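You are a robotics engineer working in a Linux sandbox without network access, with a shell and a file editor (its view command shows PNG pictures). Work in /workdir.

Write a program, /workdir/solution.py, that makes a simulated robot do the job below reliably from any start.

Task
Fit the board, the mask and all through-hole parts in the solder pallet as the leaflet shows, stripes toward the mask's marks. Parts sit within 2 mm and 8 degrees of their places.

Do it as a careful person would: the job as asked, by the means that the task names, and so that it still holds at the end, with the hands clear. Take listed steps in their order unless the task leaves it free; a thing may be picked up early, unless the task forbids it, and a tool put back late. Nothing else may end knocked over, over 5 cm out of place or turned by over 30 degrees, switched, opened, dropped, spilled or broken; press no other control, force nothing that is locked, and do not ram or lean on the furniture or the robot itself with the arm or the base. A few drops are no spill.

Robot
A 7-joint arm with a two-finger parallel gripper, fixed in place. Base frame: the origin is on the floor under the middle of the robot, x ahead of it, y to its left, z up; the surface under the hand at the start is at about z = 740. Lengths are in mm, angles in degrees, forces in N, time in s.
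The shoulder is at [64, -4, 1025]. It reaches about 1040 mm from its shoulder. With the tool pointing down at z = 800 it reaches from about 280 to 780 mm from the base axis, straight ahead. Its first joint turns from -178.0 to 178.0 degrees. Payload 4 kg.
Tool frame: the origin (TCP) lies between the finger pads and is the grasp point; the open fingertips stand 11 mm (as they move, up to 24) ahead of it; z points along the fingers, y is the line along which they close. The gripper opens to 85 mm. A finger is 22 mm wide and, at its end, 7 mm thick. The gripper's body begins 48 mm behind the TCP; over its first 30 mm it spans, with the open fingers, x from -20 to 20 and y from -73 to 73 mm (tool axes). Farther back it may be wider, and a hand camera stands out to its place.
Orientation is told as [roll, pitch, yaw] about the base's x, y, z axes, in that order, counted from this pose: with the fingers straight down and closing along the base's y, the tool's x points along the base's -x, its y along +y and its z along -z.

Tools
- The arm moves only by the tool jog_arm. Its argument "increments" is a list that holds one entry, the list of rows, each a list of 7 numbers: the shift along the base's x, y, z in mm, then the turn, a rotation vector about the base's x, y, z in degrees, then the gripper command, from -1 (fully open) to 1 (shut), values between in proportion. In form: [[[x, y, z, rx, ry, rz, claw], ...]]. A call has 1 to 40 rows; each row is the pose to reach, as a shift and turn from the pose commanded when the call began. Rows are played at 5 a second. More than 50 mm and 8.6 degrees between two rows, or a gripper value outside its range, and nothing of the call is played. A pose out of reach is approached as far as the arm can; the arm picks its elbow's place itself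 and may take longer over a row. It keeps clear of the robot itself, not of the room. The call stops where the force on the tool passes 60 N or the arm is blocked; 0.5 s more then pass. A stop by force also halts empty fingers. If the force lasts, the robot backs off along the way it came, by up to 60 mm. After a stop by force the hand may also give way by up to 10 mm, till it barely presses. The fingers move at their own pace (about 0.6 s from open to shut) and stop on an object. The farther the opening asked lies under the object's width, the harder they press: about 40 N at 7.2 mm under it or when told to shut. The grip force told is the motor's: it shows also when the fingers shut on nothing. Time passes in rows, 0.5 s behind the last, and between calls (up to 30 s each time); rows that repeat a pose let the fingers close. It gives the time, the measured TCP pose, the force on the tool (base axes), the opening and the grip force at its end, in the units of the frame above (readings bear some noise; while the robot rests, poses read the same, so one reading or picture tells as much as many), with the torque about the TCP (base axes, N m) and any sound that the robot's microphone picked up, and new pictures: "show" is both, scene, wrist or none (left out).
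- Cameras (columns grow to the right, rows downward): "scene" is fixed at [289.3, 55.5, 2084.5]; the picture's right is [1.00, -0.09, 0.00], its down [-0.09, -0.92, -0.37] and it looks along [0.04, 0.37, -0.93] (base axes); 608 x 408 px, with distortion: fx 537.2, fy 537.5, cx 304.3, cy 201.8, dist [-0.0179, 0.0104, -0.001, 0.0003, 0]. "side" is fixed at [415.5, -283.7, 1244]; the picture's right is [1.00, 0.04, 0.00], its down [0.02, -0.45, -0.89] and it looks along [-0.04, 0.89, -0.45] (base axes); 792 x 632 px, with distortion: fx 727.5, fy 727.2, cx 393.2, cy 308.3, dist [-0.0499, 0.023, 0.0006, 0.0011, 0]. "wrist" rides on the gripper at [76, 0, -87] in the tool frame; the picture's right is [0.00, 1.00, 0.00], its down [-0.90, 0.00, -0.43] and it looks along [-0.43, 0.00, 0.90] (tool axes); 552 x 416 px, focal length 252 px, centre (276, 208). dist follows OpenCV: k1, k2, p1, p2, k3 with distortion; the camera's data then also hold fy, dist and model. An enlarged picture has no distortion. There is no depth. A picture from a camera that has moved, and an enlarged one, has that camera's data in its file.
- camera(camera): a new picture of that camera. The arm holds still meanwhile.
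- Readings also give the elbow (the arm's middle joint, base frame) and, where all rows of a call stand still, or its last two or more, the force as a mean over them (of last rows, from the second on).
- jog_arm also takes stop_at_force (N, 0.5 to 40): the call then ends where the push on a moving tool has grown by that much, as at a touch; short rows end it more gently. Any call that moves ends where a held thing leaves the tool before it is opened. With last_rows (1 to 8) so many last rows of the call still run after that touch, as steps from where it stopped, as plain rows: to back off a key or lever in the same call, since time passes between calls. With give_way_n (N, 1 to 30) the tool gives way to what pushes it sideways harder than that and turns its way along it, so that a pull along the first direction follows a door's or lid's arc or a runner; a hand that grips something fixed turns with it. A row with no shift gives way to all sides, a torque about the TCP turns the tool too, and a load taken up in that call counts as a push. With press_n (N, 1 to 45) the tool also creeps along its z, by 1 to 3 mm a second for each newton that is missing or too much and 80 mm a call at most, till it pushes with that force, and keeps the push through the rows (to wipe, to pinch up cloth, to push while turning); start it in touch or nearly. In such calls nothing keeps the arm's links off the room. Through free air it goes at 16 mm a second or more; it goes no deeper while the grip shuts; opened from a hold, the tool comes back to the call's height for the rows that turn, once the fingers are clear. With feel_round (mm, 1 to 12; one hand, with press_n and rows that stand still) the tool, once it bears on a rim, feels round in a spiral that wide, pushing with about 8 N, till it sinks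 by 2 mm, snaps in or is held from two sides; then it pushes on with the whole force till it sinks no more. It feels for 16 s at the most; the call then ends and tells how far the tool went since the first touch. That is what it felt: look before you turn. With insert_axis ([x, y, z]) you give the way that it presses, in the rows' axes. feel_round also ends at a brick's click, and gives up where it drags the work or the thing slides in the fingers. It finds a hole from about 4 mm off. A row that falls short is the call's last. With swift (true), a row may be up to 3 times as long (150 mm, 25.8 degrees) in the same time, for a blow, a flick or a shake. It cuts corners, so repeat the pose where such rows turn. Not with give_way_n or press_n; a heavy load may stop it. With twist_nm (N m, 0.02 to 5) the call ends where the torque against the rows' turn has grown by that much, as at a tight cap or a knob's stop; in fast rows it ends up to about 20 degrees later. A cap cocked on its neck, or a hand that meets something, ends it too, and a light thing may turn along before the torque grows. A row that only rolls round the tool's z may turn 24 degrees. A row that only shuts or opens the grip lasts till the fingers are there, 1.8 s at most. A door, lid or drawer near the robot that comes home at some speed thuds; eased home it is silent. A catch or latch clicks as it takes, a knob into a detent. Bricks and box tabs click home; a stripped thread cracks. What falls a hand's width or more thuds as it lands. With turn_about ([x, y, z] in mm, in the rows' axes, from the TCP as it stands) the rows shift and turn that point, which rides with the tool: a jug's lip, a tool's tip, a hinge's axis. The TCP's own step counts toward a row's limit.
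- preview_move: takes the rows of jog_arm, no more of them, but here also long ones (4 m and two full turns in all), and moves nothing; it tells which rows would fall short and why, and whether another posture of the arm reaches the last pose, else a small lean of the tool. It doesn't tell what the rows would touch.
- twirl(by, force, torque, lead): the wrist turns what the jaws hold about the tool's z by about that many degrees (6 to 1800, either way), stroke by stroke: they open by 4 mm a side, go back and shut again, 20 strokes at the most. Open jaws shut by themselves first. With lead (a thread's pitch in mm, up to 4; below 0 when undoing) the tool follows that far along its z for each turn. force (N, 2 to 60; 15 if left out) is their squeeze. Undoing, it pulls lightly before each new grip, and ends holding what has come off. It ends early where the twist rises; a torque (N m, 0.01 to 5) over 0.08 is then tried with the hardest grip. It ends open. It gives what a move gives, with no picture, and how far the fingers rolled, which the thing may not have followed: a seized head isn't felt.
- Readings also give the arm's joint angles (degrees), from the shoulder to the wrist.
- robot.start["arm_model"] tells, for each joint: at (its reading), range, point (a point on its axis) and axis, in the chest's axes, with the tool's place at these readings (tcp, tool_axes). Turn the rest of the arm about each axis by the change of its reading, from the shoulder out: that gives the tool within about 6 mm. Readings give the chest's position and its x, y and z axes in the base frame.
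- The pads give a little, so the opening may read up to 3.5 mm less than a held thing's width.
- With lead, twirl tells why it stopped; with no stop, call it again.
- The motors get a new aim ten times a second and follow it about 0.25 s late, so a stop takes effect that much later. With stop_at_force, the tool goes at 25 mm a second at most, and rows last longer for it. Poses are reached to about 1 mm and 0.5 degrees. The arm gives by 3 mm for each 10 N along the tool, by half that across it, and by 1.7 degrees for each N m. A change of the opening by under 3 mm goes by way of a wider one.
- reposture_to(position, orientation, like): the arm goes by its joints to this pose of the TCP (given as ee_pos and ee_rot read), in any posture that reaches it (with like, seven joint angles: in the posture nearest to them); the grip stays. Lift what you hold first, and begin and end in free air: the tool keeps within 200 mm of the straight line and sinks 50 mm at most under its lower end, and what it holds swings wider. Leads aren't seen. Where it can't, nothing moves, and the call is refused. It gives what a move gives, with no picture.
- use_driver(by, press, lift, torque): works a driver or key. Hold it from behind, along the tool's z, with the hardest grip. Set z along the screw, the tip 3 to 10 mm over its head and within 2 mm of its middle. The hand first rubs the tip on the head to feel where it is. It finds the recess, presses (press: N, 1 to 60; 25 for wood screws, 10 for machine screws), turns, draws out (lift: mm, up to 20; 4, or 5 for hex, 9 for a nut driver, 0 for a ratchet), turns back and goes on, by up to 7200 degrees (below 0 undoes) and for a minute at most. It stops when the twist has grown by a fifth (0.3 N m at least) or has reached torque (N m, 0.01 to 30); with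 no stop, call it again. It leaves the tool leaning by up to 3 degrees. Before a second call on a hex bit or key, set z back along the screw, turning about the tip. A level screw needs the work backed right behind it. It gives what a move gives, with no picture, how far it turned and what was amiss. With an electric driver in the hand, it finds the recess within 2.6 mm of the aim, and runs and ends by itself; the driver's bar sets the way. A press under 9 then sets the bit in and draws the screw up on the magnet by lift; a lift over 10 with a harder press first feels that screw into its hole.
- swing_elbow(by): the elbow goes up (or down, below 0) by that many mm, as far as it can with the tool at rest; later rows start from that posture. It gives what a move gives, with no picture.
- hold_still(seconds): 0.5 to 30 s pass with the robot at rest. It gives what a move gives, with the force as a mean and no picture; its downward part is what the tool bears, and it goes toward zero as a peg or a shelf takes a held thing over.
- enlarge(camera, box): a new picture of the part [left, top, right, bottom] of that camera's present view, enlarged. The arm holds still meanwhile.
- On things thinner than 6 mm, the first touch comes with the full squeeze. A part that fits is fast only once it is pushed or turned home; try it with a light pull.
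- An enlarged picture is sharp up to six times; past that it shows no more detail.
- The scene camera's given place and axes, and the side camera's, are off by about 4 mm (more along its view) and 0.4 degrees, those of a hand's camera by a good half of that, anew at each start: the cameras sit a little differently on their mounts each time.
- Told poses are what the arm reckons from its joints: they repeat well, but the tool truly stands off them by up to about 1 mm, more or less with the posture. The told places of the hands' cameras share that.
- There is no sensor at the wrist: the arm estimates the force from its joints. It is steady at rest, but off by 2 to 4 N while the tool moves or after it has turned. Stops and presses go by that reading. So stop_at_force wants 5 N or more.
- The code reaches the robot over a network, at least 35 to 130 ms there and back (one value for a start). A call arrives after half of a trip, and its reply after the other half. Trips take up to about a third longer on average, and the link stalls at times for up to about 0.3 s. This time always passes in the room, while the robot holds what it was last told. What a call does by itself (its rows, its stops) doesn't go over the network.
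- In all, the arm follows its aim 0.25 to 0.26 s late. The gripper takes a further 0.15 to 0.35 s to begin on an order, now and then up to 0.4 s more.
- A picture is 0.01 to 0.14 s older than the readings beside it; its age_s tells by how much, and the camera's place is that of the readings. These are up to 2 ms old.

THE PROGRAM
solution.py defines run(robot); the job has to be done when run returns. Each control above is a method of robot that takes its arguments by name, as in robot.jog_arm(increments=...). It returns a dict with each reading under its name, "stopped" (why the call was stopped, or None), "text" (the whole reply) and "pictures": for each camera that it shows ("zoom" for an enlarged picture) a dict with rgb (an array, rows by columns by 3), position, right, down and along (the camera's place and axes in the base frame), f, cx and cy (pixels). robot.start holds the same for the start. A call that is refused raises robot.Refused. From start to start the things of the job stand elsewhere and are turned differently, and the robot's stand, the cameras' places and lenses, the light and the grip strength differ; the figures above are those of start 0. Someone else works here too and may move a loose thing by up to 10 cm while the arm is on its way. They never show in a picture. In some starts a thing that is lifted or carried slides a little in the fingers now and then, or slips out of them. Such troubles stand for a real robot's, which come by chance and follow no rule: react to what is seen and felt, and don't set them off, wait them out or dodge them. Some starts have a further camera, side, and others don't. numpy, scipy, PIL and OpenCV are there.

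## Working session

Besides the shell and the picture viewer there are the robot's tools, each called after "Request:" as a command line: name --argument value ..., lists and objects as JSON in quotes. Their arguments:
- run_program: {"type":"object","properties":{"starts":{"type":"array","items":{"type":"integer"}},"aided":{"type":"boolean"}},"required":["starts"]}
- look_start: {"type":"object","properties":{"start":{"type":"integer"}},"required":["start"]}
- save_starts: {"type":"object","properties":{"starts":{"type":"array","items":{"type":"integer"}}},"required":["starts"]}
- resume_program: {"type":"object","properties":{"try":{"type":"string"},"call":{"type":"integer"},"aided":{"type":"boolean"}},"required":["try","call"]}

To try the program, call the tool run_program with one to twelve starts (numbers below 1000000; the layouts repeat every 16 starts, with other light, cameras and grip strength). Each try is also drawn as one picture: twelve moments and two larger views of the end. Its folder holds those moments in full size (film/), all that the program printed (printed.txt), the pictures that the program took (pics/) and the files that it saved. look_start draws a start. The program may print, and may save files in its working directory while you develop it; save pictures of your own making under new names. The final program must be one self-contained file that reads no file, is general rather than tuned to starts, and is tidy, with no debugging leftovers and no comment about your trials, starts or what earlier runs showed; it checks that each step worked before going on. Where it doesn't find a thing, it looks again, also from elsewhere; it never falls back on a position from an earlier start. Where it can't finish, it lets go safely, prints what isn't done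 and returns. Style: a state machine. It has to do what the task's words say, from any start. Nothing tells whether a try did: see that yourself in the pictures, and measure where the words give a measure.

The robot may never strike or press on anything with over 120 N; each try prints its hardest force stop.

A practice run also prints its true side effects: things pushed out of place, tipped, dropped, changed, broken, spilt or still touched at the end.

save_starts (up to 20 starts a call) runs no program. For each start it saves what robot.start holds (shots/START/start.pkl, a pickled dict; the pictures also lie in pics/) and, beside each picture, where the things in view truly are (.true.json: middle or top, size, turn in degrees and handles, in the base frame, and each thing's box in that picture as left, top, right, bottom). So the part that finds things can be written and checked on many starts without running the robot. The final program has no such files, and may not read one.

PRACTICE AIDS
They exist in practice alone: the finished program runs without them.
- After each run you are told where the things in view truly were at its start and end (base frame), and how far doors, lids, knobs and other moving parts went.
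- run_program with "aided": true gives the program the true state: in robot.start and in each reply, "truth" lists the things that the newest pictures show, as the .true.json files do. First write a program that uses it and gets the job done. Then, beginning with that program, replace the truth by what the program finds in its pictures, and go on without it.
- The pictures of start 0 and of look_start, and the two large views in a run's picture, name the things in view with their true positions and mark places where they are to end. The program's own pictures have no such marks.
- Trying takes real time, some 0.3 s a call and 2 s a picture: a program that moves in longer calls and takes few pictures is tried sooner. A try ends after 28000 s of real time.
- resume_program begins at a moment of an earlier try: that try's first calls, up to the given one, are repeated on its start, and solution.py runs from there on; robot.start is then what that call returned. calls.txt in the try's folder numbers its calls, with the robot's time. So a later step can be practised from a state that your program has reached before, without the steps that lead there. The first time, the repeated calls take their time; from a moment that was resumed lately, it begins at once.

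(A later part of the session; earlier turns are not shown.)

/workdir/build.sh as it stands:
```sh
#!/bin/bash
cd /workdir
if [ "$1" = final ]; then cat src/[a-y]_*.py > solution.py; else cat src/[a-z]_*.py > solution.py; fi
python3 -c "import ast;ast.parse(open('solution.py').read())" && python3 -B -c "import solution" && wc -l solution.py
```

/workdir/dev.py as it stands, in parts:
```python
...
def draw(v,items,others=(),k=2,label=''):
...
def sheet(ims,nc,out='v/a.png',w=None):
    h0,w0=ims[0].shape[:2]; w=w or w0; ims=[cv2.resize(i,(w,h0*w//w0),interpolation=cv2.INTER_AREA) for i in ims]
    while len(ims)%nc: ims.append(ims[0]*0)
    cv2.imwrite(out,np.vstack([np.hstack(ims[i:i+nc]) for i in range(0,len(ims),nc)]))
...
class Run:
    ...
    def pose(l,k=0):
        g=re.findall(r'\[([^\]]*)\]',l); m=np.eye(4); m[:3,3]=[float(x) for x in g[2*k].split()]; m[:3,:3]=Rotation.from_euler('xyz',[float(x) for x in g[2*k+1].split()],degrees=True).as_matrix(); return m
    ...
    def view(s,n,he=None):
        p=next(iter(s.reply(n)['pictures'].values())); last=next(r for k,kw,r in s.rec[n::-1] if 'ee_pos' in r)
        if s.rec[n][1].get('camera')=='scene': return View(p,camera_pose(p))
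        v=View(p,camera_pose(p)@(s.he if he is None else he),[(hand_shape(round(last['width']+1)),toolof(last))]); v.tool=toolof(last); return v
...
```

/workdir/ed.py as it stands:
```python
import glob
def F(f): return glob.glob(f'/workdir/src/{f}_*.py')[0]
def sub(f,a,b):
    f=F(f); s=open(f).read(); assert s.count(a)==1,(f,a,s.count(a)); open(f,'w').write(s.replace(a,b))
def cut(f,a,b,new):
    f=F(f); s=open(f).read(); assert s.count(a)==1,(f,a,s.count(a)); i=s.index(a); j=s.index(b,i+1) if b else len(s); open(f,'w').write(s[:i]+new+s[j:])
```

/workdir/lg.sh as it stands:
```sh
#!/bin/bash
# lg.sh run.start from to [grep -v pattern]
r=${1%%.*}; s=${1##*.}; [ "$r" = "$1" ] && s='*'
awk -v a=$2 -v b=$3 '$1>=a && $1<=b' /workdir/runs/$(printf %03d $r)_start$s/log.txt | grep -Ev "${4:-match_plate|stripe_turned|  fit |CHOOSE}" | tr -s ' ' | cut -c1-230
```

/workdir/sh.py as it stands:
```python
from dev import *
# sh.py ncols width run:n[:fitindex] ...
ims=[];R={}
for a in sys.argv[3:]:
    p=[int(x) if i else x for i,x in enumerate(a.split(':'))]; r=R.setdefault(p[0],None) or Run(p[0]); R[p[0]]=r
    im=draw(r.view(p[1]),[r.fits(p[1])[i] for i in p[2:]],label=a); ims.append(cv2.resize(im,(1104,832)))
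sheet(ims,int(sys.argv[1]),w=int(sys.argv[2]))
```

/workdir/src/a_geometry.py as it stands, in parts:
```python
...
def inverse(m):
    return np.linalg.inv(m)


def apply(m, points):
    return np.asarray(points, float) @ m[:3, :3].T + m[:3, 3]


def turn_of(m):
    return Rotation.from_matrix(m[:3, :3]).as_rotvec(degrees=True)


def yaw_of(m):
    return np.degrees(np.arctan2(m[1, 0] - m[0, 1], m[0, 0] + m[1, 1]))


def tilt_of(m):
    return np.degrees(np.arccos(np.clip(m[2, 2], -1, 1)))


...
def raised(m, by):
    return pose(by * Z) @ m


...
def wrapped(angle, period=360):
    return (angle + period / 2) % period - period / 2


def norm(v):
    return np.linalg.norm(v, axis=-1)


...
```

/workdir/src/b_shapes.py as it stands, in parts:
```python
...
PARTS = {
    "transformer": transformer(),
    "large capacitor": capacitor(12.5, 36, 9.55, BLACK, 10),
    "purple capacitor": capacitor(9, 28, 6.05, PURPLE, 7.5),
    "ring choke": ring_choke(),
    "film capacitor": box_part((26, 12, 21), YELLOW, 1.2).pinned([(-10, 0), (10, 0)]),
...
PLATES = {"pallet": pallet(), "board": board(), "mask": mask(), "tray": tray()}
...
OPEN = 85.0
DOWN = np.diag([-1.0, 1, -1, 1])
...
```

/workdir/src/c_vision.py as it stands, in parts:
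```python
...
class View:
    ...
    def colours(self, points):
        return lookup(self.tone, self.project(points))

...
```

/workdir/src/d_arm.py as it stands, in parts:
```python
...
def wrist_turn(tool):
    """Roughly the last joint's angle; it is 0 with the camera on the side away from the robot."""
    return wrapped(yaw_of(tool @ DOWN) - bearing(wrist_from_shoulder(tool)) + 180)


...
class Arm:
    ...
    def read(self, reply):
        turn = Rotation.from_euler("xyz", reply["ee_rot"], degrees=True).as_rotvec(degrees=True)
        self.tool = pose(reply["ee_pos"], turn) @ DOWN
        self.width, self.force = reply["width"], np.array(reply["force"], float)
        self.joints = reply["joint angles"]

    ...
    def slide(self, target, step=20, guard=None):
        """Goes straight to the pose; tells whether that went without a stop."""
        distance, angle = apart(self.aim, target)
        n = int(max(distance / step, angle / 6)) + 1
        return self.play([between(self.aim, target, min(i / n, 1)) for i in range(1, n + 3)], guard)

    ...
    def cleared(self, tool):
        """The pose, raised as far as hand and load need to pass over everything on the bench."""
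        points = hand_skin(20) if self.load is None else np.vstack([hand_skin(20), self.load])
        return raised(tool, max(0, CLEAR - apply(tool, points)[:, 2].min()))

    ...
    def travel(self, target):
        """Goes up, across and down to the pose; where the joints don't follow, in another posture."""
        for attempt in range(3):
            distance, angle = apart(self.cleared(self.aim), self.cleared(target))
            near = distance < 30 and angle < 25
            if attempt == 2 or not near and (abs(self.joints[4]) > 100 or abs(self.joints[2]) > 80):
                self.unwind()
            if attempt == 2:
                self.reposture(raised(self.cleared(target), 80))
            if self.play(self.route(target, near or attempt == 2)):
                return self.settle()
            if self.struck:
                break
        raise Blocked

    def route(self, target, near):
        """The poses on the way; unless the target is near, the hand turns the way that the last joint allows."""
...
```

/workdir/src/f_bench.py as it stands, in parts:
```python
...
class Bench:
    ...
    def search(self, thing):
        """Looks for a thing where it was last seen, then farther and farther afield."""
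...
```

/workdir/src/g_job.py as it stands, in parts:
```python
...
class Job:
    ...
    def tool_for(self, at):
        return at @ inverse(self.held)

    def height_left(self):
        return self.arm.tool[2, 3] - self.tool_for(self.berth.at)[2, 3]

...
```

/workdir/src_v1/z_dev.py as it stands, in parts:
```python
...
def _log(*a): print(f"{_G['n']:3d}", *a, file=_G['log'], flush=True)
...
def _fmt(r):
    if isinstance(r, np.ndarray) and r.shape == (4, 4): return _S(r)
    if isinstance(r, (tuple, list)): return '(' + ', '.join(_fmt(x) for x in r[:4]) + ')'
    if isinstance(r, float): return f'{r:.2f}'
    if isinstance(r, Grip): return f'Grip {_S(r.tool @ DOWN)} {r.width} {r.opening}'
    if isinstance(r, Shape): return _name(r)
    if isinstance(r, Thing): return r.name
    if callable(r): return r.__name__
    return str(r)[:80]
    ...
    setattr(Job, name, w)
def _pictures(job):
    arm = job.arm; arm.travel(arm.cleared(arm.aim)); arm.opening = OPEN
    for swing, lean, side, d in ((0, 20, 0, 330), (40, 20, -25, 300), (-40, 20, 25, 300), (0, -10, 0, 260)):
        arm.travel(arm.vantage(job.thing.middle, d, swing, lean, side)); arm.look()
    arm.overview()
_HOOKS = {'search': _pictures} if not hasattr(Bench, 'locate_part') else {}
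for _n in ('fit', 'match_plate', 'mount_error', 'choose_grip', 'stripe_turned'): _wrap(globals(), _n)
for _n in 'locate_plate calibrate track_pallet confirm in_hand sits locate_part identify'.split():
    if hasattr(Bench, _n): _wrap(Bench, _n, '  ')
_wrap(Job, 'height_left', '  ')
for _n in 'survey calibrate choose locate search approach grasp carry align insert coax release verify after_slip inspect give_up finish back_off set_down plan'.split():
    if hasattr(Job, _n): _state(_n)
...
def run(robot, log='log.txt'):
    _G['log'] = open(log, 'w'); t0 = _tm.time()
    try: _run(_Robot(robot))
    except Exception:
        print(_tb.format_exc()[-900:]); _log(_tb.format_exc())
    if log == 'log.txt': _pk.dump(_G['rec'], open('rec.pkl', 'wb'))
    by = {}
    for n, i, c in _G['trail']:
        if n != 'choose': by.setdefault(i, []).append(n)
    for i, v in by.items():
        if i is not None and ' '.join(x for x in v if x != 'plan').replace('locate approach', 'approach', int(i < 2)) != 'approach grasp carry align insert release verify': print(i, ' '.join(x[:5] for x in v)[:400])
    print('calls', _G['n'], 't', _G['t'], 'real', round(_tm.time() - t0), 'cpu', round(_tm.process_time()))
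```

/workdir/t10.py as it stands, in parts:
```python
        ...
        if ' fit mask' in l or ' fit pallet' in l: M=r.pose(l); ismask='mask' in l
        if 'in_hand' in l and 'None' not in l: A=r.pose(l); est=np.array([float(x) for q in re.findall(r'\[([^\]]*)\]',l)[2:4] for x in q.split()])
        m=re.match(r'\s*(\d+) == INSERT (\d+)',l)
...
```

```bash
cd /workdir && python3 - <<'E'
from ed import *
sub('d','''            if attempt == 2 or not near and (abs(self.joints[4]) > 100 or abs(self.joints[2]) > 80):
''','''            twisted = abs(self.joints[4]) > 100 or abs(self.joints[2]) > (50 if self.load is None else 80)
            if attempt == 2 or twisted and not near:
''')
cut('z','def _pictures(job):',"for _n in ('fit'",'''_DROP = 1.0
def _drop(job):
    g = _G.setdefault('rng', np.random.default_rng(int(job.robot.start['pictures']['wrist']['rgb'].sum()) + _SEED))
    seen = _G.setdefault('dropped', set())
    if job.thing in seen: return
    seen.add(job.thing); u, part = g.uniform(), g.uniform(0, 0.9)
    if u > _DROP: return
    arm = job.arm; arm.slide(raised(arm.aim, 8), 4)
    poses = arm.route(arm.cleared(job.tool_for(job.berth.at)), False)[:38]
    k = int(part * (len(poses) - 3)); claw = 1 - 2 * (job.grip.width + 10) / OPEN
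    rows = [np.r_[(p - arm.aim)[:3, 3], turn_of(p @ inverse(arm.aim)), 1 if i < k else claw].tolist() for i, p in enumerate(poses[:k + 4])]
    arm.read(job.robot.jog_arm(increments=[rows])); arm.aim = arm.tool; arm.free_moves = 0
    _log('  DROPPED', k, len(poses))
    raise Slipped
_SEED = 0
_HOOKS = {'carry': _drop} if _DROP else {}
''')
sub('z',"('fit', 'match_plate',","('fit', 'find_pose', 'choose_berth', 'match_plate',")
sub('z',"sits locate_part identify'","sits search identify track_tray'")
sub('z',"give_up finish back_off set_down plan'","assess retire report back_off set_down'")
sub('z',"    if isinstance(r, Shape)","    if isinstance(r, Berth): return f'Berth {r.detour:.2f} {_S(r.at)}'\n    if isinstance(r, Shape)")
sub('z',"print(i, ' '.join(x[:5] for x in v)[:400])","print(i, ' '.join(x[:5] for x in v).replace('appro grasp carry align inser', 'MOVE').replace('appro grasp carry after', 'DROP').replace('locat asses', 'loc').replace('relea verif', 'ok')[:(90 if _DROP else 400)])")
E
./build.sh
```

```text
1879 solution.py
```

Request:
run_program --starts '[3,4,7,13]' --aided true

```text
start 3: the program ran to its end; ended at 4086 s after 1720 calls; force stops 0; side effects: none; picture: runs/014_start3/film.png
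truly, at the start (base frame, mm): black solder pallet middle [323.0, 596.0, 751.0], turned -42.0 degrees; green power board middle [29.0, 721.0, 754.0], turned -49.0 degrees; beige placing mask middle [168.0, 859.0, 754.0], turned -40.0 degrees; blue transformer middle [509.0, 466.0, 762.0], turned -36.0 degrees; large black capacitor middle [477.0, 422.0, 765.0], turned -36.0 degrees; large black capacitor middle [521.0, 391.0, 765.0], turned -36.0 degrees; large black capacitor middle [565.0, 359.0, 765.0], turned -36.0 degrees; purple capacitor middle [606.0, 396.0, 761.0], turned -36.0 degrees; purple capacitor middle [641.0, 372.0, 761.0], turned -36.0 degrees; upright ring choke middle [564.0, 427.0, 764.0], turned -36.0 degrees; yellow film capacitor middle [608.0, 329.0, 758.0], turned -36.0 degrees; yellow film capacitor middle [583.0, 295.0, 758.0], turned -36.0 degrees; black power relay middle [453.0, 388.0, 758.0], turned -36.0 degrees; black power relay middle [497.0, 357.0, 758.0], turned -36.0 degrees; black power relay middle [541.0, 325.0, 758.0], turned -36.0 degrees; grey screw terminal middle [430.0, 355.0, 757.0], turned -36.0 degrees
truly, at the end (base frame, mm): black solder pallet middle [323.0, 595.0, 751.0], turned -42.0 degrees; green power board middle [323.0, 595.0, 764.0], turned -42.0 degrees; beige placing mask middle [323.0, 595.0, 766.0], turned -42.0 degrees; blue transformer middle [297.0, 683.0, 765.0], turned -42.0 degrees; large black capacitor middle [339.0, 646.0, 768.0], turned -41.0 degrees; large black capacitor middle [373.0, 615.0, 768.0], turned -42.0 degrees; large black capacitor middle [407.0, 584.0, 768.0], turned -42.0 degrees; purple capacitor middle [369.0, 565.0, 764.0], turned -40.0 degrees; purple capacitor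 middle [394.0, 543.0, 764.0], turned -42.0 degrees; upright ring choke middle [504.0, 464.0, 764.0], turned -68.0 degrees; yellow film capacitor middle [244.0, 633.0, 761.0], turned -42.0 degrees; yellow film capacitor middle [275.0, 604.0, 765.0], turned -42.0 degrees; black power relay middle [306.0, 577.0, 761.0], turned -42.0 degrees; black power relay middle [369.0, 521.0, 761.0], turned -42.0 degrees; black power relay middle [338.0, 549.0, 761.0], turned -42.0 degrees; grey screw terminal middle [252.0, 579.0, 760.0], turned -42.0 degrees
solution.py:1795: UserWarning: Gimbal lock detected. Setting third angle to zero since it is not possible to uniquely determine all angles.
  if isinstance(r, (tuple, list)): return '(' + ', '.join(_fmt(x) for x in r[:4]) + ')'
Not fitted: ring choke
0 loc DROP loc MOVE ok
1 loc DROP loc MOVE ok
2 DROP loc MOVE ok
3 DROP loc appro locat searc asses MOVE relea loc MOVE coax relea loc MOVE coax ok
4 appro loc DROP loc MOVE coax carry align inser ok
5 DROP locat searc asses appro locat searc asses MOVE relea loc MOVE relea loc MOVE ok
6 DROP loc MOVE ok
7 DROP locat searc asses DROP loc MOVE relea loc MOVE coax relea loc MOVE ok
8 DROP locat searc asses appro locat searc asses MOVE coax ok loc MOVE relea locat searc loc
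9 DROP locat searc asses MOVE ok loc
10 DROP locat searc asses MOVE ok
11 DROP loc MOVE ok
12 DROP locat searc asses MOVE ok
13 appro loc DROP loc MOVE ok
14 DROP locat searc asses MOVE relea loc MOVE coax relea loc appro loc MOVE ok
15 DROP locat searc asses MOVE relea loc MOVE relea loc MOVE coax relea loc MOVE ok
16 DROP loc MOVE ok loc
calls 1720 t 4086.4 real 4677 cpu 1206

start 4: the program ran to its end; ended at 260 s after 112 calls; force stops 0; side effects: none; picture: runs/014_start4/film.png
truly, at the start (base frame, mm): black solder pallet middle [296.0, 578.0, 751.0], turned -41.0 degrees; green power board middle [44.0, 738.0, 754.0], turned -31.0 degrees; beige placing mask middle [194.0, 859.0, 754.0], turned -45.0 degrees; blue transformer middle [498.0, 467.0, 762.0], turned -32.0 degrees; large black capacitor middle [470.0, 421.0, 765.0], turned -32.0 degrees; large black capacitor middle [516.0, 393.0, 765.0], turned -32.0 degrees; large black capacitor middle [562.0, 365.0, 765.0], turned -32.0 degrees; purple capacitor middle [600.0, 404.0, 761.0], turned -32.0 degrees; purple capacitor middle [636.0, 382.0, 761.0], turned -32.0 degrees; upright ring choke middle [556.0, 432.0, 764.0], turned -32.0 degrees; yellow film capacitor middle [606.0, 338.0, 758.0], turned -32.0 degrees; yellow film capacitor middle [584.0, 302.0, 758.0], turned -32.0 degrees; black power relay middle [448.0, 386.0, 758.0], turned -32.0 degrees; black power relay middle [494.0, 357.0, 758.0], turned -32.0 degrees; black power relay middle [540.0, 329.0, 758.0], turned -32.0 degrees; grey screw terminal middle [427.0, 352.0, 757.0], turned -32.0 degrees
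truly, at the end (base frame, mm): black solder pallet middle [296.0, 579.0, 751.0], turned -41.0 degrees; green power board middle [296.0, 579.0, 764.0], turned -41.0 degrees; beige placing mask middle [207.0, 820.0, 764.0], turned -44.0 degrees; blue transformer middle [498.0, 467.0, 762.0], turned -32.0 degrees; large black capacitor middle [470.0, 421.0, 765.0], turned -32.0 degrees; large black capacitor middle [516.0, 393.0, 765.0], turned -32.0 degrees; large black capacitor middle [562.0, 365.0, 765.0], turned -32.0 degrees; purple capacitor middle [600.0, 404.0, 761.0], turned -32.0 degrees; purple capacitor middle [636.0, 382.0, 761.0], turned -32.0 degrees; upright ring choke middle [556.0, 432.0, 764.0], turned -32.0 degrees; yellow film capacitor middle [606.0, 338.0, 758.0], turned -32.0 degrees; yellow film capacitor middle [584.0, 302.0, 758.0], turned -32.0 degrees; black power relay middle [448.0, 386.0, 758.0], turned -32.0 degrees; black power relay middle [494.0, 357.0, 758.0], turned -32.0 degrees; black power relay middle [540.0, 329.0, 758.0], turned -32.0 degrees; grey screw terminal middle [427.0, 352.0, 757.0], turned -32.0 degrees
Not fitted: mask, transformer, large capacitor, large capacitor, large capacitor, purple capacitor, purple capacitor, ring choke, film capacitor, film capacitor, relay, relay, relay, screw terminal, screw terminal, screw terminal
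0 loc DROP loc MOVE ok
1 loc DROP loc appro loc appro loc appro loc appro loc appro retir repor
calls 112 t 260.3 real 280 cpu 77

start 7: the program ran to its end; ended at 261 s after 112 calls; force stops 0; side effects: none; picture: runs/014_start7/film.png
truly, at the start (base frame, mm): black solder pallet middle [339.0, 627.0, 751.0], turned -55.0 degrees; green power board middle [40.0, 732.0, 754.0], turned -36.0 degrees; beige placing mask middle [170.0, 863.0, 754.0], turned -45.0 degrees; blue transformer middle [554.0, 500.0, 762.0], turned -52.0 degrees; large black capacitor middle [511.0, 467.0, 765.0], turned -52.0 degrees; large black capacitor middle [544.0, 424.0, 765.0], turned -52.0 degrees; large black capacitor middle [577.0, 382.0, 765.0], turned -52.0 degrees; purple capacitor middle [627.0, 405.0, 761.0], turned -52.0 degrees; purple capacitor middle [652.0, 372.0, 761.0], turned -52.0 degrees; upright ring choke middle [595.0, 446.0, 764.0], turned -52.0 degrees; yellow film capacitor middle [608.0, 340.0, 758.0], turned -52.0 degrees; yellow film capacitor middle [575.0, 315.0, 758.0], turned -52.0 degrees; black power relay middle [478.0, 442.0, 758.0], turned -52.0 degrees; black power relay middle [511.0, 399.0, 758.0], turned -52.0 degrees; black power relay middle [543.0, 356.0, 758.0], turned -52.0 degrees; grey screw terminal middle [446.0, 417.0, 757.0], turned -52.0 degrees
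truly, at the end (base frame, mm): black solder pallet middle [339.0, 627.0, 751.0], turned -55.0 degrees; green power board middle [339.0, 627.0, 764.0], turned -55.0 degrees; beige placing mask middle [199.0, 820.0, 764.0], turned -47.0 degrees; blue transformer middle [554.0, 500.0, 762.0], turned -52.0 degrees; large black capacitor middle [511.0, 467.0, 765.0], turned -52.0 degrees; large black capacitor middle [544.0, 424.0, 765.0], turned -52.0 degrees; large black capacitor middle [577.0, 382.0, 765.0], turned -52.0 degrees; purple capacitor middle [627.0, 405.0, 761.0], turned -52.0 degrees; purple capacitor middle [652.0, 372.0, 761.0], turned -52.0 degrees; upright ring choke middle [595.0, 446.0, 764.0], turned -52.0 degrees; yellow film capacitor middle [608.0, 340.0, 758.0], turned -52.0 degrees; yellow film capacitor middle [575.0, 315.0, 758.0], turned -52.0 degrees; black power relay middle [478.0, 442.0, 758.0], turned -52.0 degrees; black power relay middle [511.0, 399.0, 758.0], turned -52.0 degrees; black power relay middle [543.0, 356.0, 758.0], turned -52.0 degrees; grey screw terminal middle [446.0, 417.0, 757.0], turned -52.0 degrees
Not fitted: mask, transformer, large capacitor, large capacitor, large capacitor, purple capacitor, purple capacitor, ring choke, film capacitor, film capacitor, relay, relay, relay, screw terminal, screw terminal, screw terminal
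0 loc DROP loc MOVE ok
1 loc DROP loc appro loc appro loc appro loc appro loc appro retir repor
calls 112 t 260.8 real 266 cpu 77

start 13: the program ran to its end; ended at 228 s after 85 calls; force stops 0; side effects: none; picture: runs/014_start13/film.png
truly, at the start (base frame, mm): black solder pallet middle [345.0, 638.0, 751.0], turned -54.0 degrees; green power board middle [35.0, 722.0, 754.0], turned -44.0 degrees; beige placing mask middle [168.0, 853.0, 754.0], turned -47.0 degrees; blue transformer middle [573.0, 526.0, 762.0], turned -56.0 degrees; large black capacitor middle [529.0, 496.0, 765.0], turned -56.0 degrees; large black capacitor middle [559.0, 451.0, 765.0], turned -56.0 degrees; large black capacitor middle [589.0, 407.0, 765.0], turned -56.0 degrees; purple capacitor middle [641.0, 427.0, 761.0], turned -56.0 degrees; purple capacitor middle [664.0, 392.0, 761.0], turned -56.0 degrees; upright ring choke middle [611.0, 470.0, 764.0], turned -56.0 degrees; yellow film capacitor middle [618.0, 364.0, 758.0], turned -56.0 degrees; yellow film capacitor middle [584.0, 340.0, 758.0], turned -56.0 degrees; black power relay middle [494.0, 472.0, 758.0], turned -56.0 degrees; black power relay middle [524.0, 428.0, 758.0], turned -56.0 degrees; black power relay middle [554.0, 383.0, 758.0], turned -56.0 degrees; grey screw terminal middle [461.0, 450.0, 757.0], turned -56.0 degrees
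truly, at the end (base frame, mm): black solder pallet middle [345.0, 638.0, 751.0], turned -54.0 degrees; green power board middle [292.0, 653.0, 770.0], turned -51.0 degrees; beige placing mask middle [168.0, 853.0, 754.0], turned -47.0 degrees; blue transformer middle [573.0, 526.0, 762.0], turned -56.0 degrees; large black capacitor middle [529.0, 496.0, 765.0], turned -56.0 degrees; large black capacitor middle [559.0, 451.0, 765.0], turned -56.0 degrees; large black capacitor middle [589.0, 407.0, 765.0], turned -56.0 degrees; purple capacitor middle [641.0, 427.0, 761.0], turned -56.0 degrees; purple capacitor middle [664.0, 392.0, 761.0], turned -56.0 degrees; upright ring choke middle [611.0, 470.0, 764.0], turned -56.0 degrees; yellow film capacitor middle [618.0, 364.0, 758.0], turned -56.0 degrees; yellow film capacitor middle [584.0, 340.0, 758.0], turned -56.0 degrees; black power relay middle [494.0, 472.0, 758.0], turned -56.0 degrees; black power relay middle [524.0, 428.0, 758.0], turned -56.0 degrees; black power relay middle [554.0, 383.0, 758.0], turned -56.0 degrees; grey screw terminal middle [461.0, 450.0, 757.0], turned -56.0 degrees
Not fitted: board, mask, transformer, large capacitor, large capacitor, large capacitor, purple capacitor, purple capacitor, ring choke, film capacitor, film capacitor, relay, relay, relay, screw terminal, screw terminal, screw terminal
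0 loc DROP loc appro loc appro loc appro loc appro loc appro retir repor
calls 85 t 227.5 real 224 cpu 69
```

```bash
cd /workdir; for k in 14.4 14.7 14.13; do ./lg.sh $k 0 2000 "match_plate|stripe_turned|  fit |CHOOSE|jog|rep " | grep -A12 DROPPED | tail -13 | grep -E "find_pose|choose_grip"|head -2; done
cat > idn.py <<'E'
from dev import *
def truth_near(r,n,name,p):
    ts=[t for k,kw,x in r.rec[max(n-8,0):n+1] if not isinstance(x,str) for t in x.get('truth') or [] if name.split()[0] in t['name']]
    return min(ts,key=lambda t:norm(np.array(t['centre'])-p),default=None)
if __name__=='__main__':
  for k in sys.argv[1:]:
    r=Run(k)
    for l in r.log:
        m=re.search(r'== \w+ (\d+) ',l)
        if m: step=m[1]
        m=re.match(r'\s*(\d+)\s+find_pose (.*?) = .*\], (.*)\)',l)
        if m:
            at=r.pose(l); sh={**PARTS,**PLATES}[m[2]]; c=apply(at,sh.middle-1.9*Z if m[2] in PARTS else 14*Z); t=truth_near(r,int(m[1]),m[2],c)
            print(k,m[1],step,m[2][:6],m[3],f'tilt {tilt_of(at):.0f} z{c[2]:.0f}', *((f"| {t['tilt']} d",(c-t['centre']).round(0).astype(int),f"yaw {wrapped(yaw_of(at)-t['yaw']):.0f}"*(t['tilt']<30)) if t and norm(c-t['centre'])<40 else ()))
        if re.search(r'(confirm|sits|track_\w+).*False|BACK_OFF|REFUSED',l): print('      ',' '.join(l.split())[:60])
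E
python3 idn.py 14.3
```

```text
 70 find_pose mask = ([205.86 819.85 761.55] [-179.02 3.2 136.29], 0.91, 0.65) 12.7s
 70 choose_grip mask = (None, None) 
 67 find_pose mask = ([198.86 818.96 756.91] [-171.98 4.56 133.21], 0.85, 0.64) 12.2s
 67 choose_grip mask = (None, None) 
 37 find_pose board = ([290.36 653.13 758.7 ] [-177.15 -4.1 128.95], 0.93, 0.42) 12.1s
 37 choose_grip board = (None, None) 
14.3 98 2 transf 0.83, 0.26 tilt 16 z773 | 16 d [ 0 -1  0] yaw -1
14.3 133 3 large  0.50, 0.03 tilt 87 z758
14.3 144 3 large  0.98, -0.01 tilt 98 z753
14.3 163 3 large  0.82, 0.36 tilt 90 z752 | 90 d [-1 -1 -1] 
14.3 186 3 large  0.87, 0.15 tilt 90 z761 | 90 d [-1 -1  0] 
14.3 215 3 large  0.82, 0.09 tilt 0 z766 | 0 d [-1 -1  1] yaw -6
       237 confirm large capacitor = False
14.3 247 4 large  0.83, 0.10 tilt 0 z766 | 0 d [-1 -1  1] yaw 2
14.3 266 4 large  0.82, 0.40 tilt 90 z761 | 90 d [-1 -1 -1] 
14.3 316 5 large  0.40, -0.01 tilt 91 z754
14.3 335 5 large  0.88, 0.29 tilt 91 z761 | 90 d [-1  0 -1] 
       337 confirm large capacitor = False
14.3 345 5 large  0.33, -0.04 tilt 91 z749
14.3 380 5 large  0.88, 0.20 tilt 91 z762 | 90 d [0 0 0] 
14.3 404 5 large  0.90, 0.24 tilt 90 z761 | 90 d [-1 -1  0] 
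14.3 432 5 large  0.88, 0.10 tilt 0 z766 | 0 d [-1  0  1] yaw 2
14.3 469 6 purple 0.85, 0.05 tilt 1 z761 | 0 d [-1  0  0] yaw 32
14.3 504 7 purple 0.55, 0.02 tilt 97 z749
14.3 523 7 purple 0.78, 0.37 tilt 90 z758 | 90 d [ 0 -1  0] 
14.3 542 7 purple 0.87, 0.25 tilt 179 z765 | 180 d [-1 -1  0] 
14.3 569 7 purple 0.90, 0.17 tilt 87 z758 | 90 d [ 0 -1  0] 
       579 track_tray = False
14.3 597 7 purple 0.86, 0.04 tilt 19 z763 | 19 d [-1 -1  0] yaw -4
14.3 633 8 ring c 0.28, -0.02 tilt 121 z755
14.3 652 8 ring c 0.42, 0.28 tilt 13 z768 | 92 d [-3  2  4] 
14.3 660 8 ring c 0.49, 0.02 tilt 76 z758
14.3 679 8 ring c 0.47, 0.29 tilt 0 z767 | 92 d [-2 -1  3] 
14.3 698 8 ring c 0.41, 0.28 tilt 3 z761 | 92 d [-1  0 -3] 
14.3 717 8 ring c 0.38, 0.28 tilt 5 z761 | 92 d [-1  0 -3] 
14.3 747 8 ring c 0.53, 0.30 tilt 4 z765 | 92 d [-1 -1  1] 
       749 confirm ring choke = False
14.3 757 8 ring c 0.40, 0.28 tilt 14 z764 | 92 d [-3  2  0] 
14.3 776 8 ring c 0.55, 0.31 tilt 19 z761 | 92 d [ 2 -2 -3] 
14.3 814 9 film c 0.61, -0.10 tilt 96 z751
14.3 833 9 film c 0.86, 0.14 tilt 66 z767 | 66 d [-1 -1  0] 
14.3 868 10 film c 0.48, 0.05 tilt 3 z748 | 180 d [-2  9 -4] 
14.3 887 10 film c 0.94, 0.21 tilt 1 z750 | 180 d [ 0 -1 -2] 
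14.3 928 11 relay 0.96, 0.15 tilt 1 z759 | 0 d [ 0 -1  1] yaw -1
14.3 964 12 relay 0.38, -0.01 tilt 40 z750
14.3 983 12 relay 0.82, 0.20 tilt 1 z762 | 0 d [-1 -1  0] yaw -0
       1004 confirm relay = False
14.3 1018 13 relay 0.92, 0.15 tilt 0 z759 | 0 d [-1 -1  1] yaw -0
14.3 1034 13 relay 0.93, 0.15 tilt 1 z759 | 0 d [-1 -1  1] yaw -1
14.3 1073 14 screw  0.33, 0.09 tilt 124 z757
14.3 1089 14 screw  0.84, 0.13 tilt 91 z756 | 90 d [-1  0  1] 
14.3 1112 14 screw  0.66, 0.14 tilt 97 z755 | 90 d [ 0 -1  0] 
14.3 1142 14 screw  0.63, 0.09 tilt 175 z752 | 0 d [-1  0 -5] yaw -124
14.3 1153 14 screw  0.88, 0.15 tilt 1 z757 | 0 d [-2 -1  0] yaw 0
14.3 1189 15 screw  0.35, 0.09 tilt 90 z752
14.3 1208 15 screw  0.80, 0.32 tilt 127 z767
14.3 1231 15 screw  0.88, 0.14 tilt 90 z756
14.3 1258 15 screw  0.76, 0.13 tilt 102 z754
14.3 1288 15 screw  0.91, 0.13 tilt 0 z758
14.3 1324 16 screw  0.92, 0.22 tilt 42 z766
       1351 sits ring choke = False
14.3 1359 8 ring c 0.78, 0.26 tilt 123 z768 | 124 d [-2 -1 -1] 
14.3 1386 8 ring c 0.39, 0.31 tilt 6 z765 | 92 d [-1 -2  1] 
14.3 1405 8 ring c 0.38, 0.33 tilt 5 z766 | 92 d [-1 -2  2] 
14.3 1413 8 ring c 0.33, 0.05 tilt 168 z757
14.3 1432 8 ring c 0.38, 0.32 tilt 14 z766 | 92 d [ 0 -2  2] 
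14.3 1443 8 ring c 0.37, 0.07 tilt 172 z758
14.3 1462 8 ring c 0.39, 0.31 tilt 11 z767 | 92 d [-1 -3  3] 
14.3 1481 8 ring c 0.39, 0.31 tilt 22 z766 | 92 d [-2 -1  2] 
14.3 1500 8 ring c 0.38, 0.33 tilt 4 z765 | 92 d [ 0 -3  1] 
14.3 1508 8 ring c 0.36, 0.36 tilt 25 z763 | 92 d [ 1 -5 -1] 
14.3 1544 8 ring c 0.37, 0.31 tilt 7 z767 | 92 d [ 0 -2  3] 
14.3 1560 8 ring c 0.42, 0.33 tilt 11 z766 | 92 d [-1 -2  2] 
14.3 1571 8 ring c 0.31, 0.07 tilt 169 z760
14.3 1590 8 ring c 0.36, 0.31 tilt 24 z766 | 92 d [-2 -1  2] 
14.3 1598 8 ring c 0.24, 0.07 tilt 163 z755
14.3 1617 8 ring c 0.42, 0.29 tilt 18 z766 | 92 d [ 0 -2  2] 
14.3 1636 8 ring c 0.37, 0.34 tilt 8 z765 | 92 d [-1 -2  1] 
14.3 1655 8 ring c 0.37, 0.29 tilt 7 z769 | 92 d [-1 -5  5] 
14.3 1674 8 ring c 0.39, 0.27 tilt 12 z766 | 92 d [ 0 -3  2] 
       1702 sits film capacitor = False
       1702 sits screw terminal = False
14.3 1710 9 film c 0.95, 0.08 tilt 0 z761 | 0 d [-1 -2  0] yaw 0
14.3 1718 16 screw  0.92, 0.10 tilt 3 z760
```

```bash
cd /workdir && python3 sh.py 4 480 14.3:646 14.3:648 14.3:650 14.3:652 14.3:881 14.3:883 14.3:885 14.3:887 14.3:237:0 14.3:337:0 14.3:1004:0 14.3:579:-1; ./lg.sh 14.3 236 237 "jog"; ./lg.sh 14.3 1003 1004 "jog"; ./lg.sh 14.3 336 337 "jog"
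```

```text
237 fit large capacitor = ([518.84 389.6 749.55] [ -0. 0. -35.16], 0.44) d [ 0.67 -0.83 0. ] [-0. 0. 0.37] 
237 confirm large capacitor = False 
237 == LOCATE 4 large capacitor t 545.2
1004 fit relay = ([537.66 323.79 749.69] [ -0. 0. -37.15], 0.47) d [-1.78 -0.1 -0. ] [ 0. 0. -1.49] 
1004 confirm relay = False 
1004 == LOCATE 13 relay t 2312.0
337 fit large capacitor = ([529.52 440.16 761.61] [-90.74 -9.99 -35.7 ], 0.04) d [0.07 0. 0.58] [-0.02 0.1 0. ] 
337 confirm large capacitor = False 
337 == LOCATE 5 large capacitor t 774.2
```

View /workdir/v/a.png

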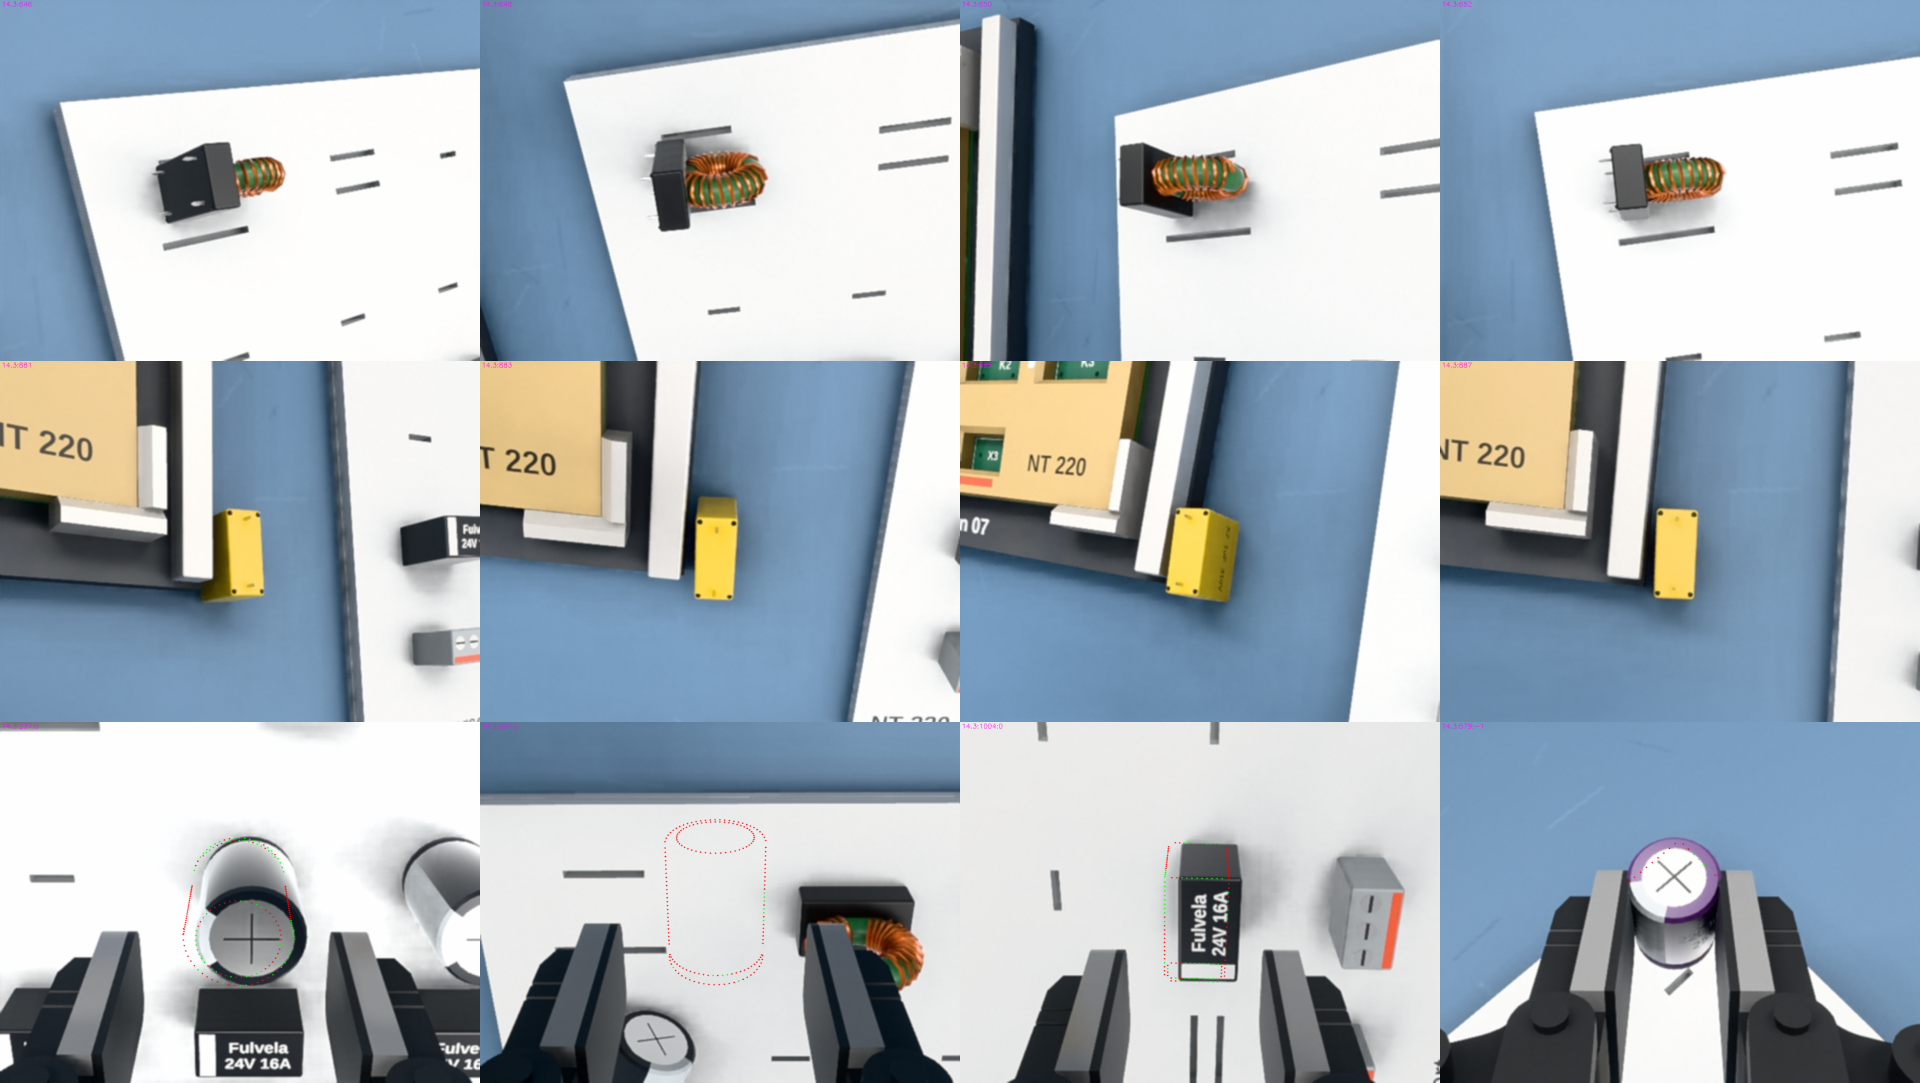

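```bash
cd /workdir && cat > mv.py <<'E'
from idn import *
for k in sys.argv[1:]:
    r=Run(k); s=''
    for l in r.log:
        n=int(l.split()[0]) if l.strip()[:1].isdigit() else 0
        m=re.search(r'== \w+ (\d+) (.*) t ',l)
        if m: step,name=m[1],m[2]
        if 'choose_grip' in l and 'Berth' in l: plan=re.search(r'(\d+ \d+), Berth (\S+)',l).groups()
        if ' in_hand' in l:
            sh={**PARTS,**PLATES}[name]; at=r.pose(l); c=apply(at,sh.middle-1.9*Z if name in PARTS else 14*Z); T=r.view(n).tool
            t=min([t for t in r.rec[n][2].get('truth',[]) if name.split()[0] in t['name']],key=lambda t:norm(c-t['centre']),default=None)
            sl=np.array([float(x) for q in re.findall(r'\[([^\]]*)\]',l)[2:4] for x in q.split()])
            s+=f' [{n} l{tilt_of(T@DOWN)*np.sign(T[2,0]):.0f} t{wrist_turn(T):.0f} sl{sl.round(0).astype(int)}'.replace('  ',' ')+(f" tilt{tilt_of(at):.0f}/{t['tilt']} d{(c-t['centre']).round().astype(int)} y{wrapped(yaw_of(at)-t['yaw'],180):.0f}" if t and norm(c-t['centre'])<20 else '')+']'
        if 'choose_berth' in l and re.search(r'Berth (\S+)',l)[1]!=plan[1]: s+=' ->'+re.search(r'Berth (\S+)',l)[1]
        if 'height_left' in l and not s.endswith(l.split()[-1]): s+=' '+l.split()[-1]
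        if 'COAX' in l: s+=' C'
        if 'RELEASE' in l:
            if 'C' in s or float(plan[1]) or re.search(r' l-?[3-6]\d',s): print(k,step,name[:5],*plan,s)
            s=''
E
python3 mv.py 14.3; python3 sh.py 4 480 14.3:1106 14.3:1108 14.3:1110 14.3:1202 14.3:827 14.3:831 14.3:1353 14.3:1357 14.3:180 14.3:184 14.3:538 14.3:1702
```

```text
14.3 1 mask 30 42 0.00  [72 l35 t-27 sl[0 0 0 0 0 0] tilt0/0 d[-1 -1  0] y0] -0.11
14.3 3 large 25 29 3.00  [172 l0 t59 sl[0 0 0 0 0 0] tilt90/90 d[-2 -1  0] y41] -0.63
14.3 3 large 25 37 1.10  [196 l65 t-84 sl[-1 0 0 1 0 0] tilt0/0 d[ 0 -1 -1] y-0] 1.96 C 1.96 -1.84
14.3 3 large 25 37 0.00  [224 l10 t-20 sl[0 0 0 0 0 0] tilt0/1 d[-1 -2  0] y0] 4.68 C 4.68 0.08
14.3 4 large 25 37 0.00  [276 l-35 t-116 sl[ 1 0 1 -1 0 -1] tilt0/1 d[-1 -1  1] y1] 3.27 C 3.27 2.97 [286 l-35 t-118 sl[1 0 2 0 0 0] tilt0/0 d[ 0 -1  1] y-0] 0.77
14.3 5 large 25 37 3.00  [390 l-1 t68 sl[0 0 1 0 0 0] tilt90/89 d[-1  0  0] y-61] -0.54
14.3 5 large 25 37 1.10  [414 l65 t94 sl[ 0 0 0 -1 0 0] tilt0/0 d[ 0  0 -1] y0] -1.19
14.3 7 purpl 18 30 3.00  [552 l66 t-117 sl[-1 0 0 0 0 0] tilt90/91 d[ 0  0 -3] y74] -2.11
14.3 7 purpl 18 30 1.10  [579 l55 t-34 sl[-1 0 1 0 0 0] tilt0/2 d[-1 -1 -1] y-0] 2.22 C 2.22 -1.18
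14.3 8 ring  10 22 0.00  [786 l10 t70 sl[-1 0 4 0 0 0] tilt0/74 d[-6  4 -6] y2] 1.83 C 1.83
14.3 14 screw 23 35 3.00  [1098 l-0 t69 sl[0 1 1 0 0 0] tilt90/89 d[ 0 -1  0] y0] -0.81
14.3 14 screw 23 35 1.10  [1123 l-35 t6 sl[0 0 0 0 0 0] tilt0/7 d[0 1 1] y1] 3.36 C 3.36 1.26
14.3 15 screw 23 31 3.00  [1217 l-35 t-33 sl[0 0 0 0 0 0]] -0.73
14.3 15 screw 23 35 3.00  [1241 l-0 t74 sl[0 0 0 0 0 0]] -0.56
14.3 15 screw 23 35 1.10  [1269 l-35 t10 sl[-1 0 -1 0 0 0]] 3.31 C 3.31 1.51
14.3 8 ring  10 16 3.00  [1369 l25 t78 sl[-4 0 -1 -1 -8 -1] tilt98/88 d[ 0 -3 -1] y-8] 0.24
```

View /workdir/v/a.png

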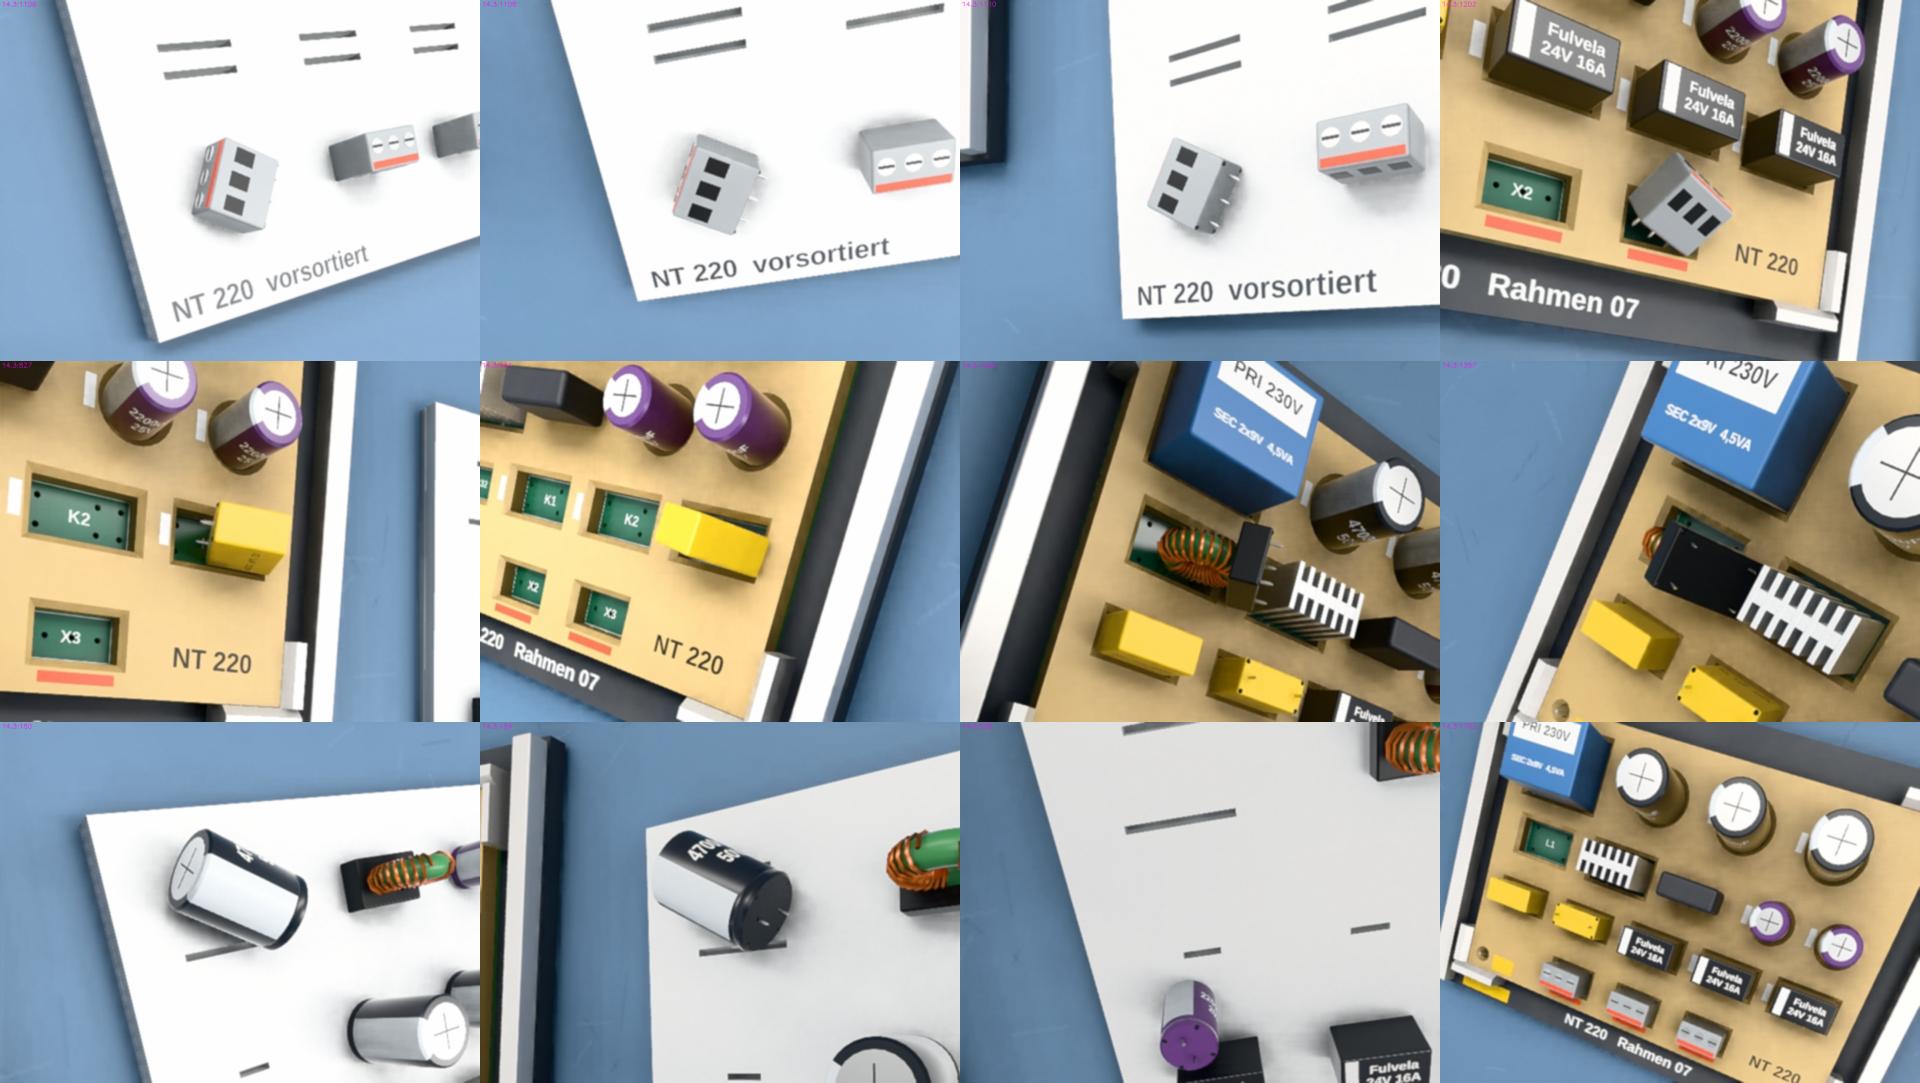

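```bash
cd /workdir && python3 - <<'E'
from dev import *
r=Run('14.3')
def P(n): return next(r.pose(l) for l in r.log if re.match(rf'\s*{n}\s+find_pose',l))
def rect(n,at,o,u,v):
    g=np.arange(-20,20,.1); pts=np.array(o)+g[None,:,None]*u-g[:,None,None]*v
    im=(np.exp(r.view(n).colours(apply(at,pts)))-30).clip(0,255).astype(np.uint8)[:,:,::-1].copy()
    im[::50,::4]=(0,0,255); im[::4,::50]=(0,0,255); return im
ims=[rect(887,P(887),(0,0,21),X,Y),rect(1227,P(1231),(0,-6.5,10),X,Z),rect(1229,P(1231),(0,0,0),X,Y),rect(1355,P(1359),(0,0,20),X,Z),rect(1353,P(1359),(0,0,20),Y,Z),rect(1359,P(1359),(0,0,20),X,Z)]
ims+=[cv2.resize(draw(r.view(n),[(PARTS['ring choke'],P(1359))])[216:616,352:752],(400,400)) for n in (1353,1359)]
sheet(ims,4)
E
```

```text
(no output)
```

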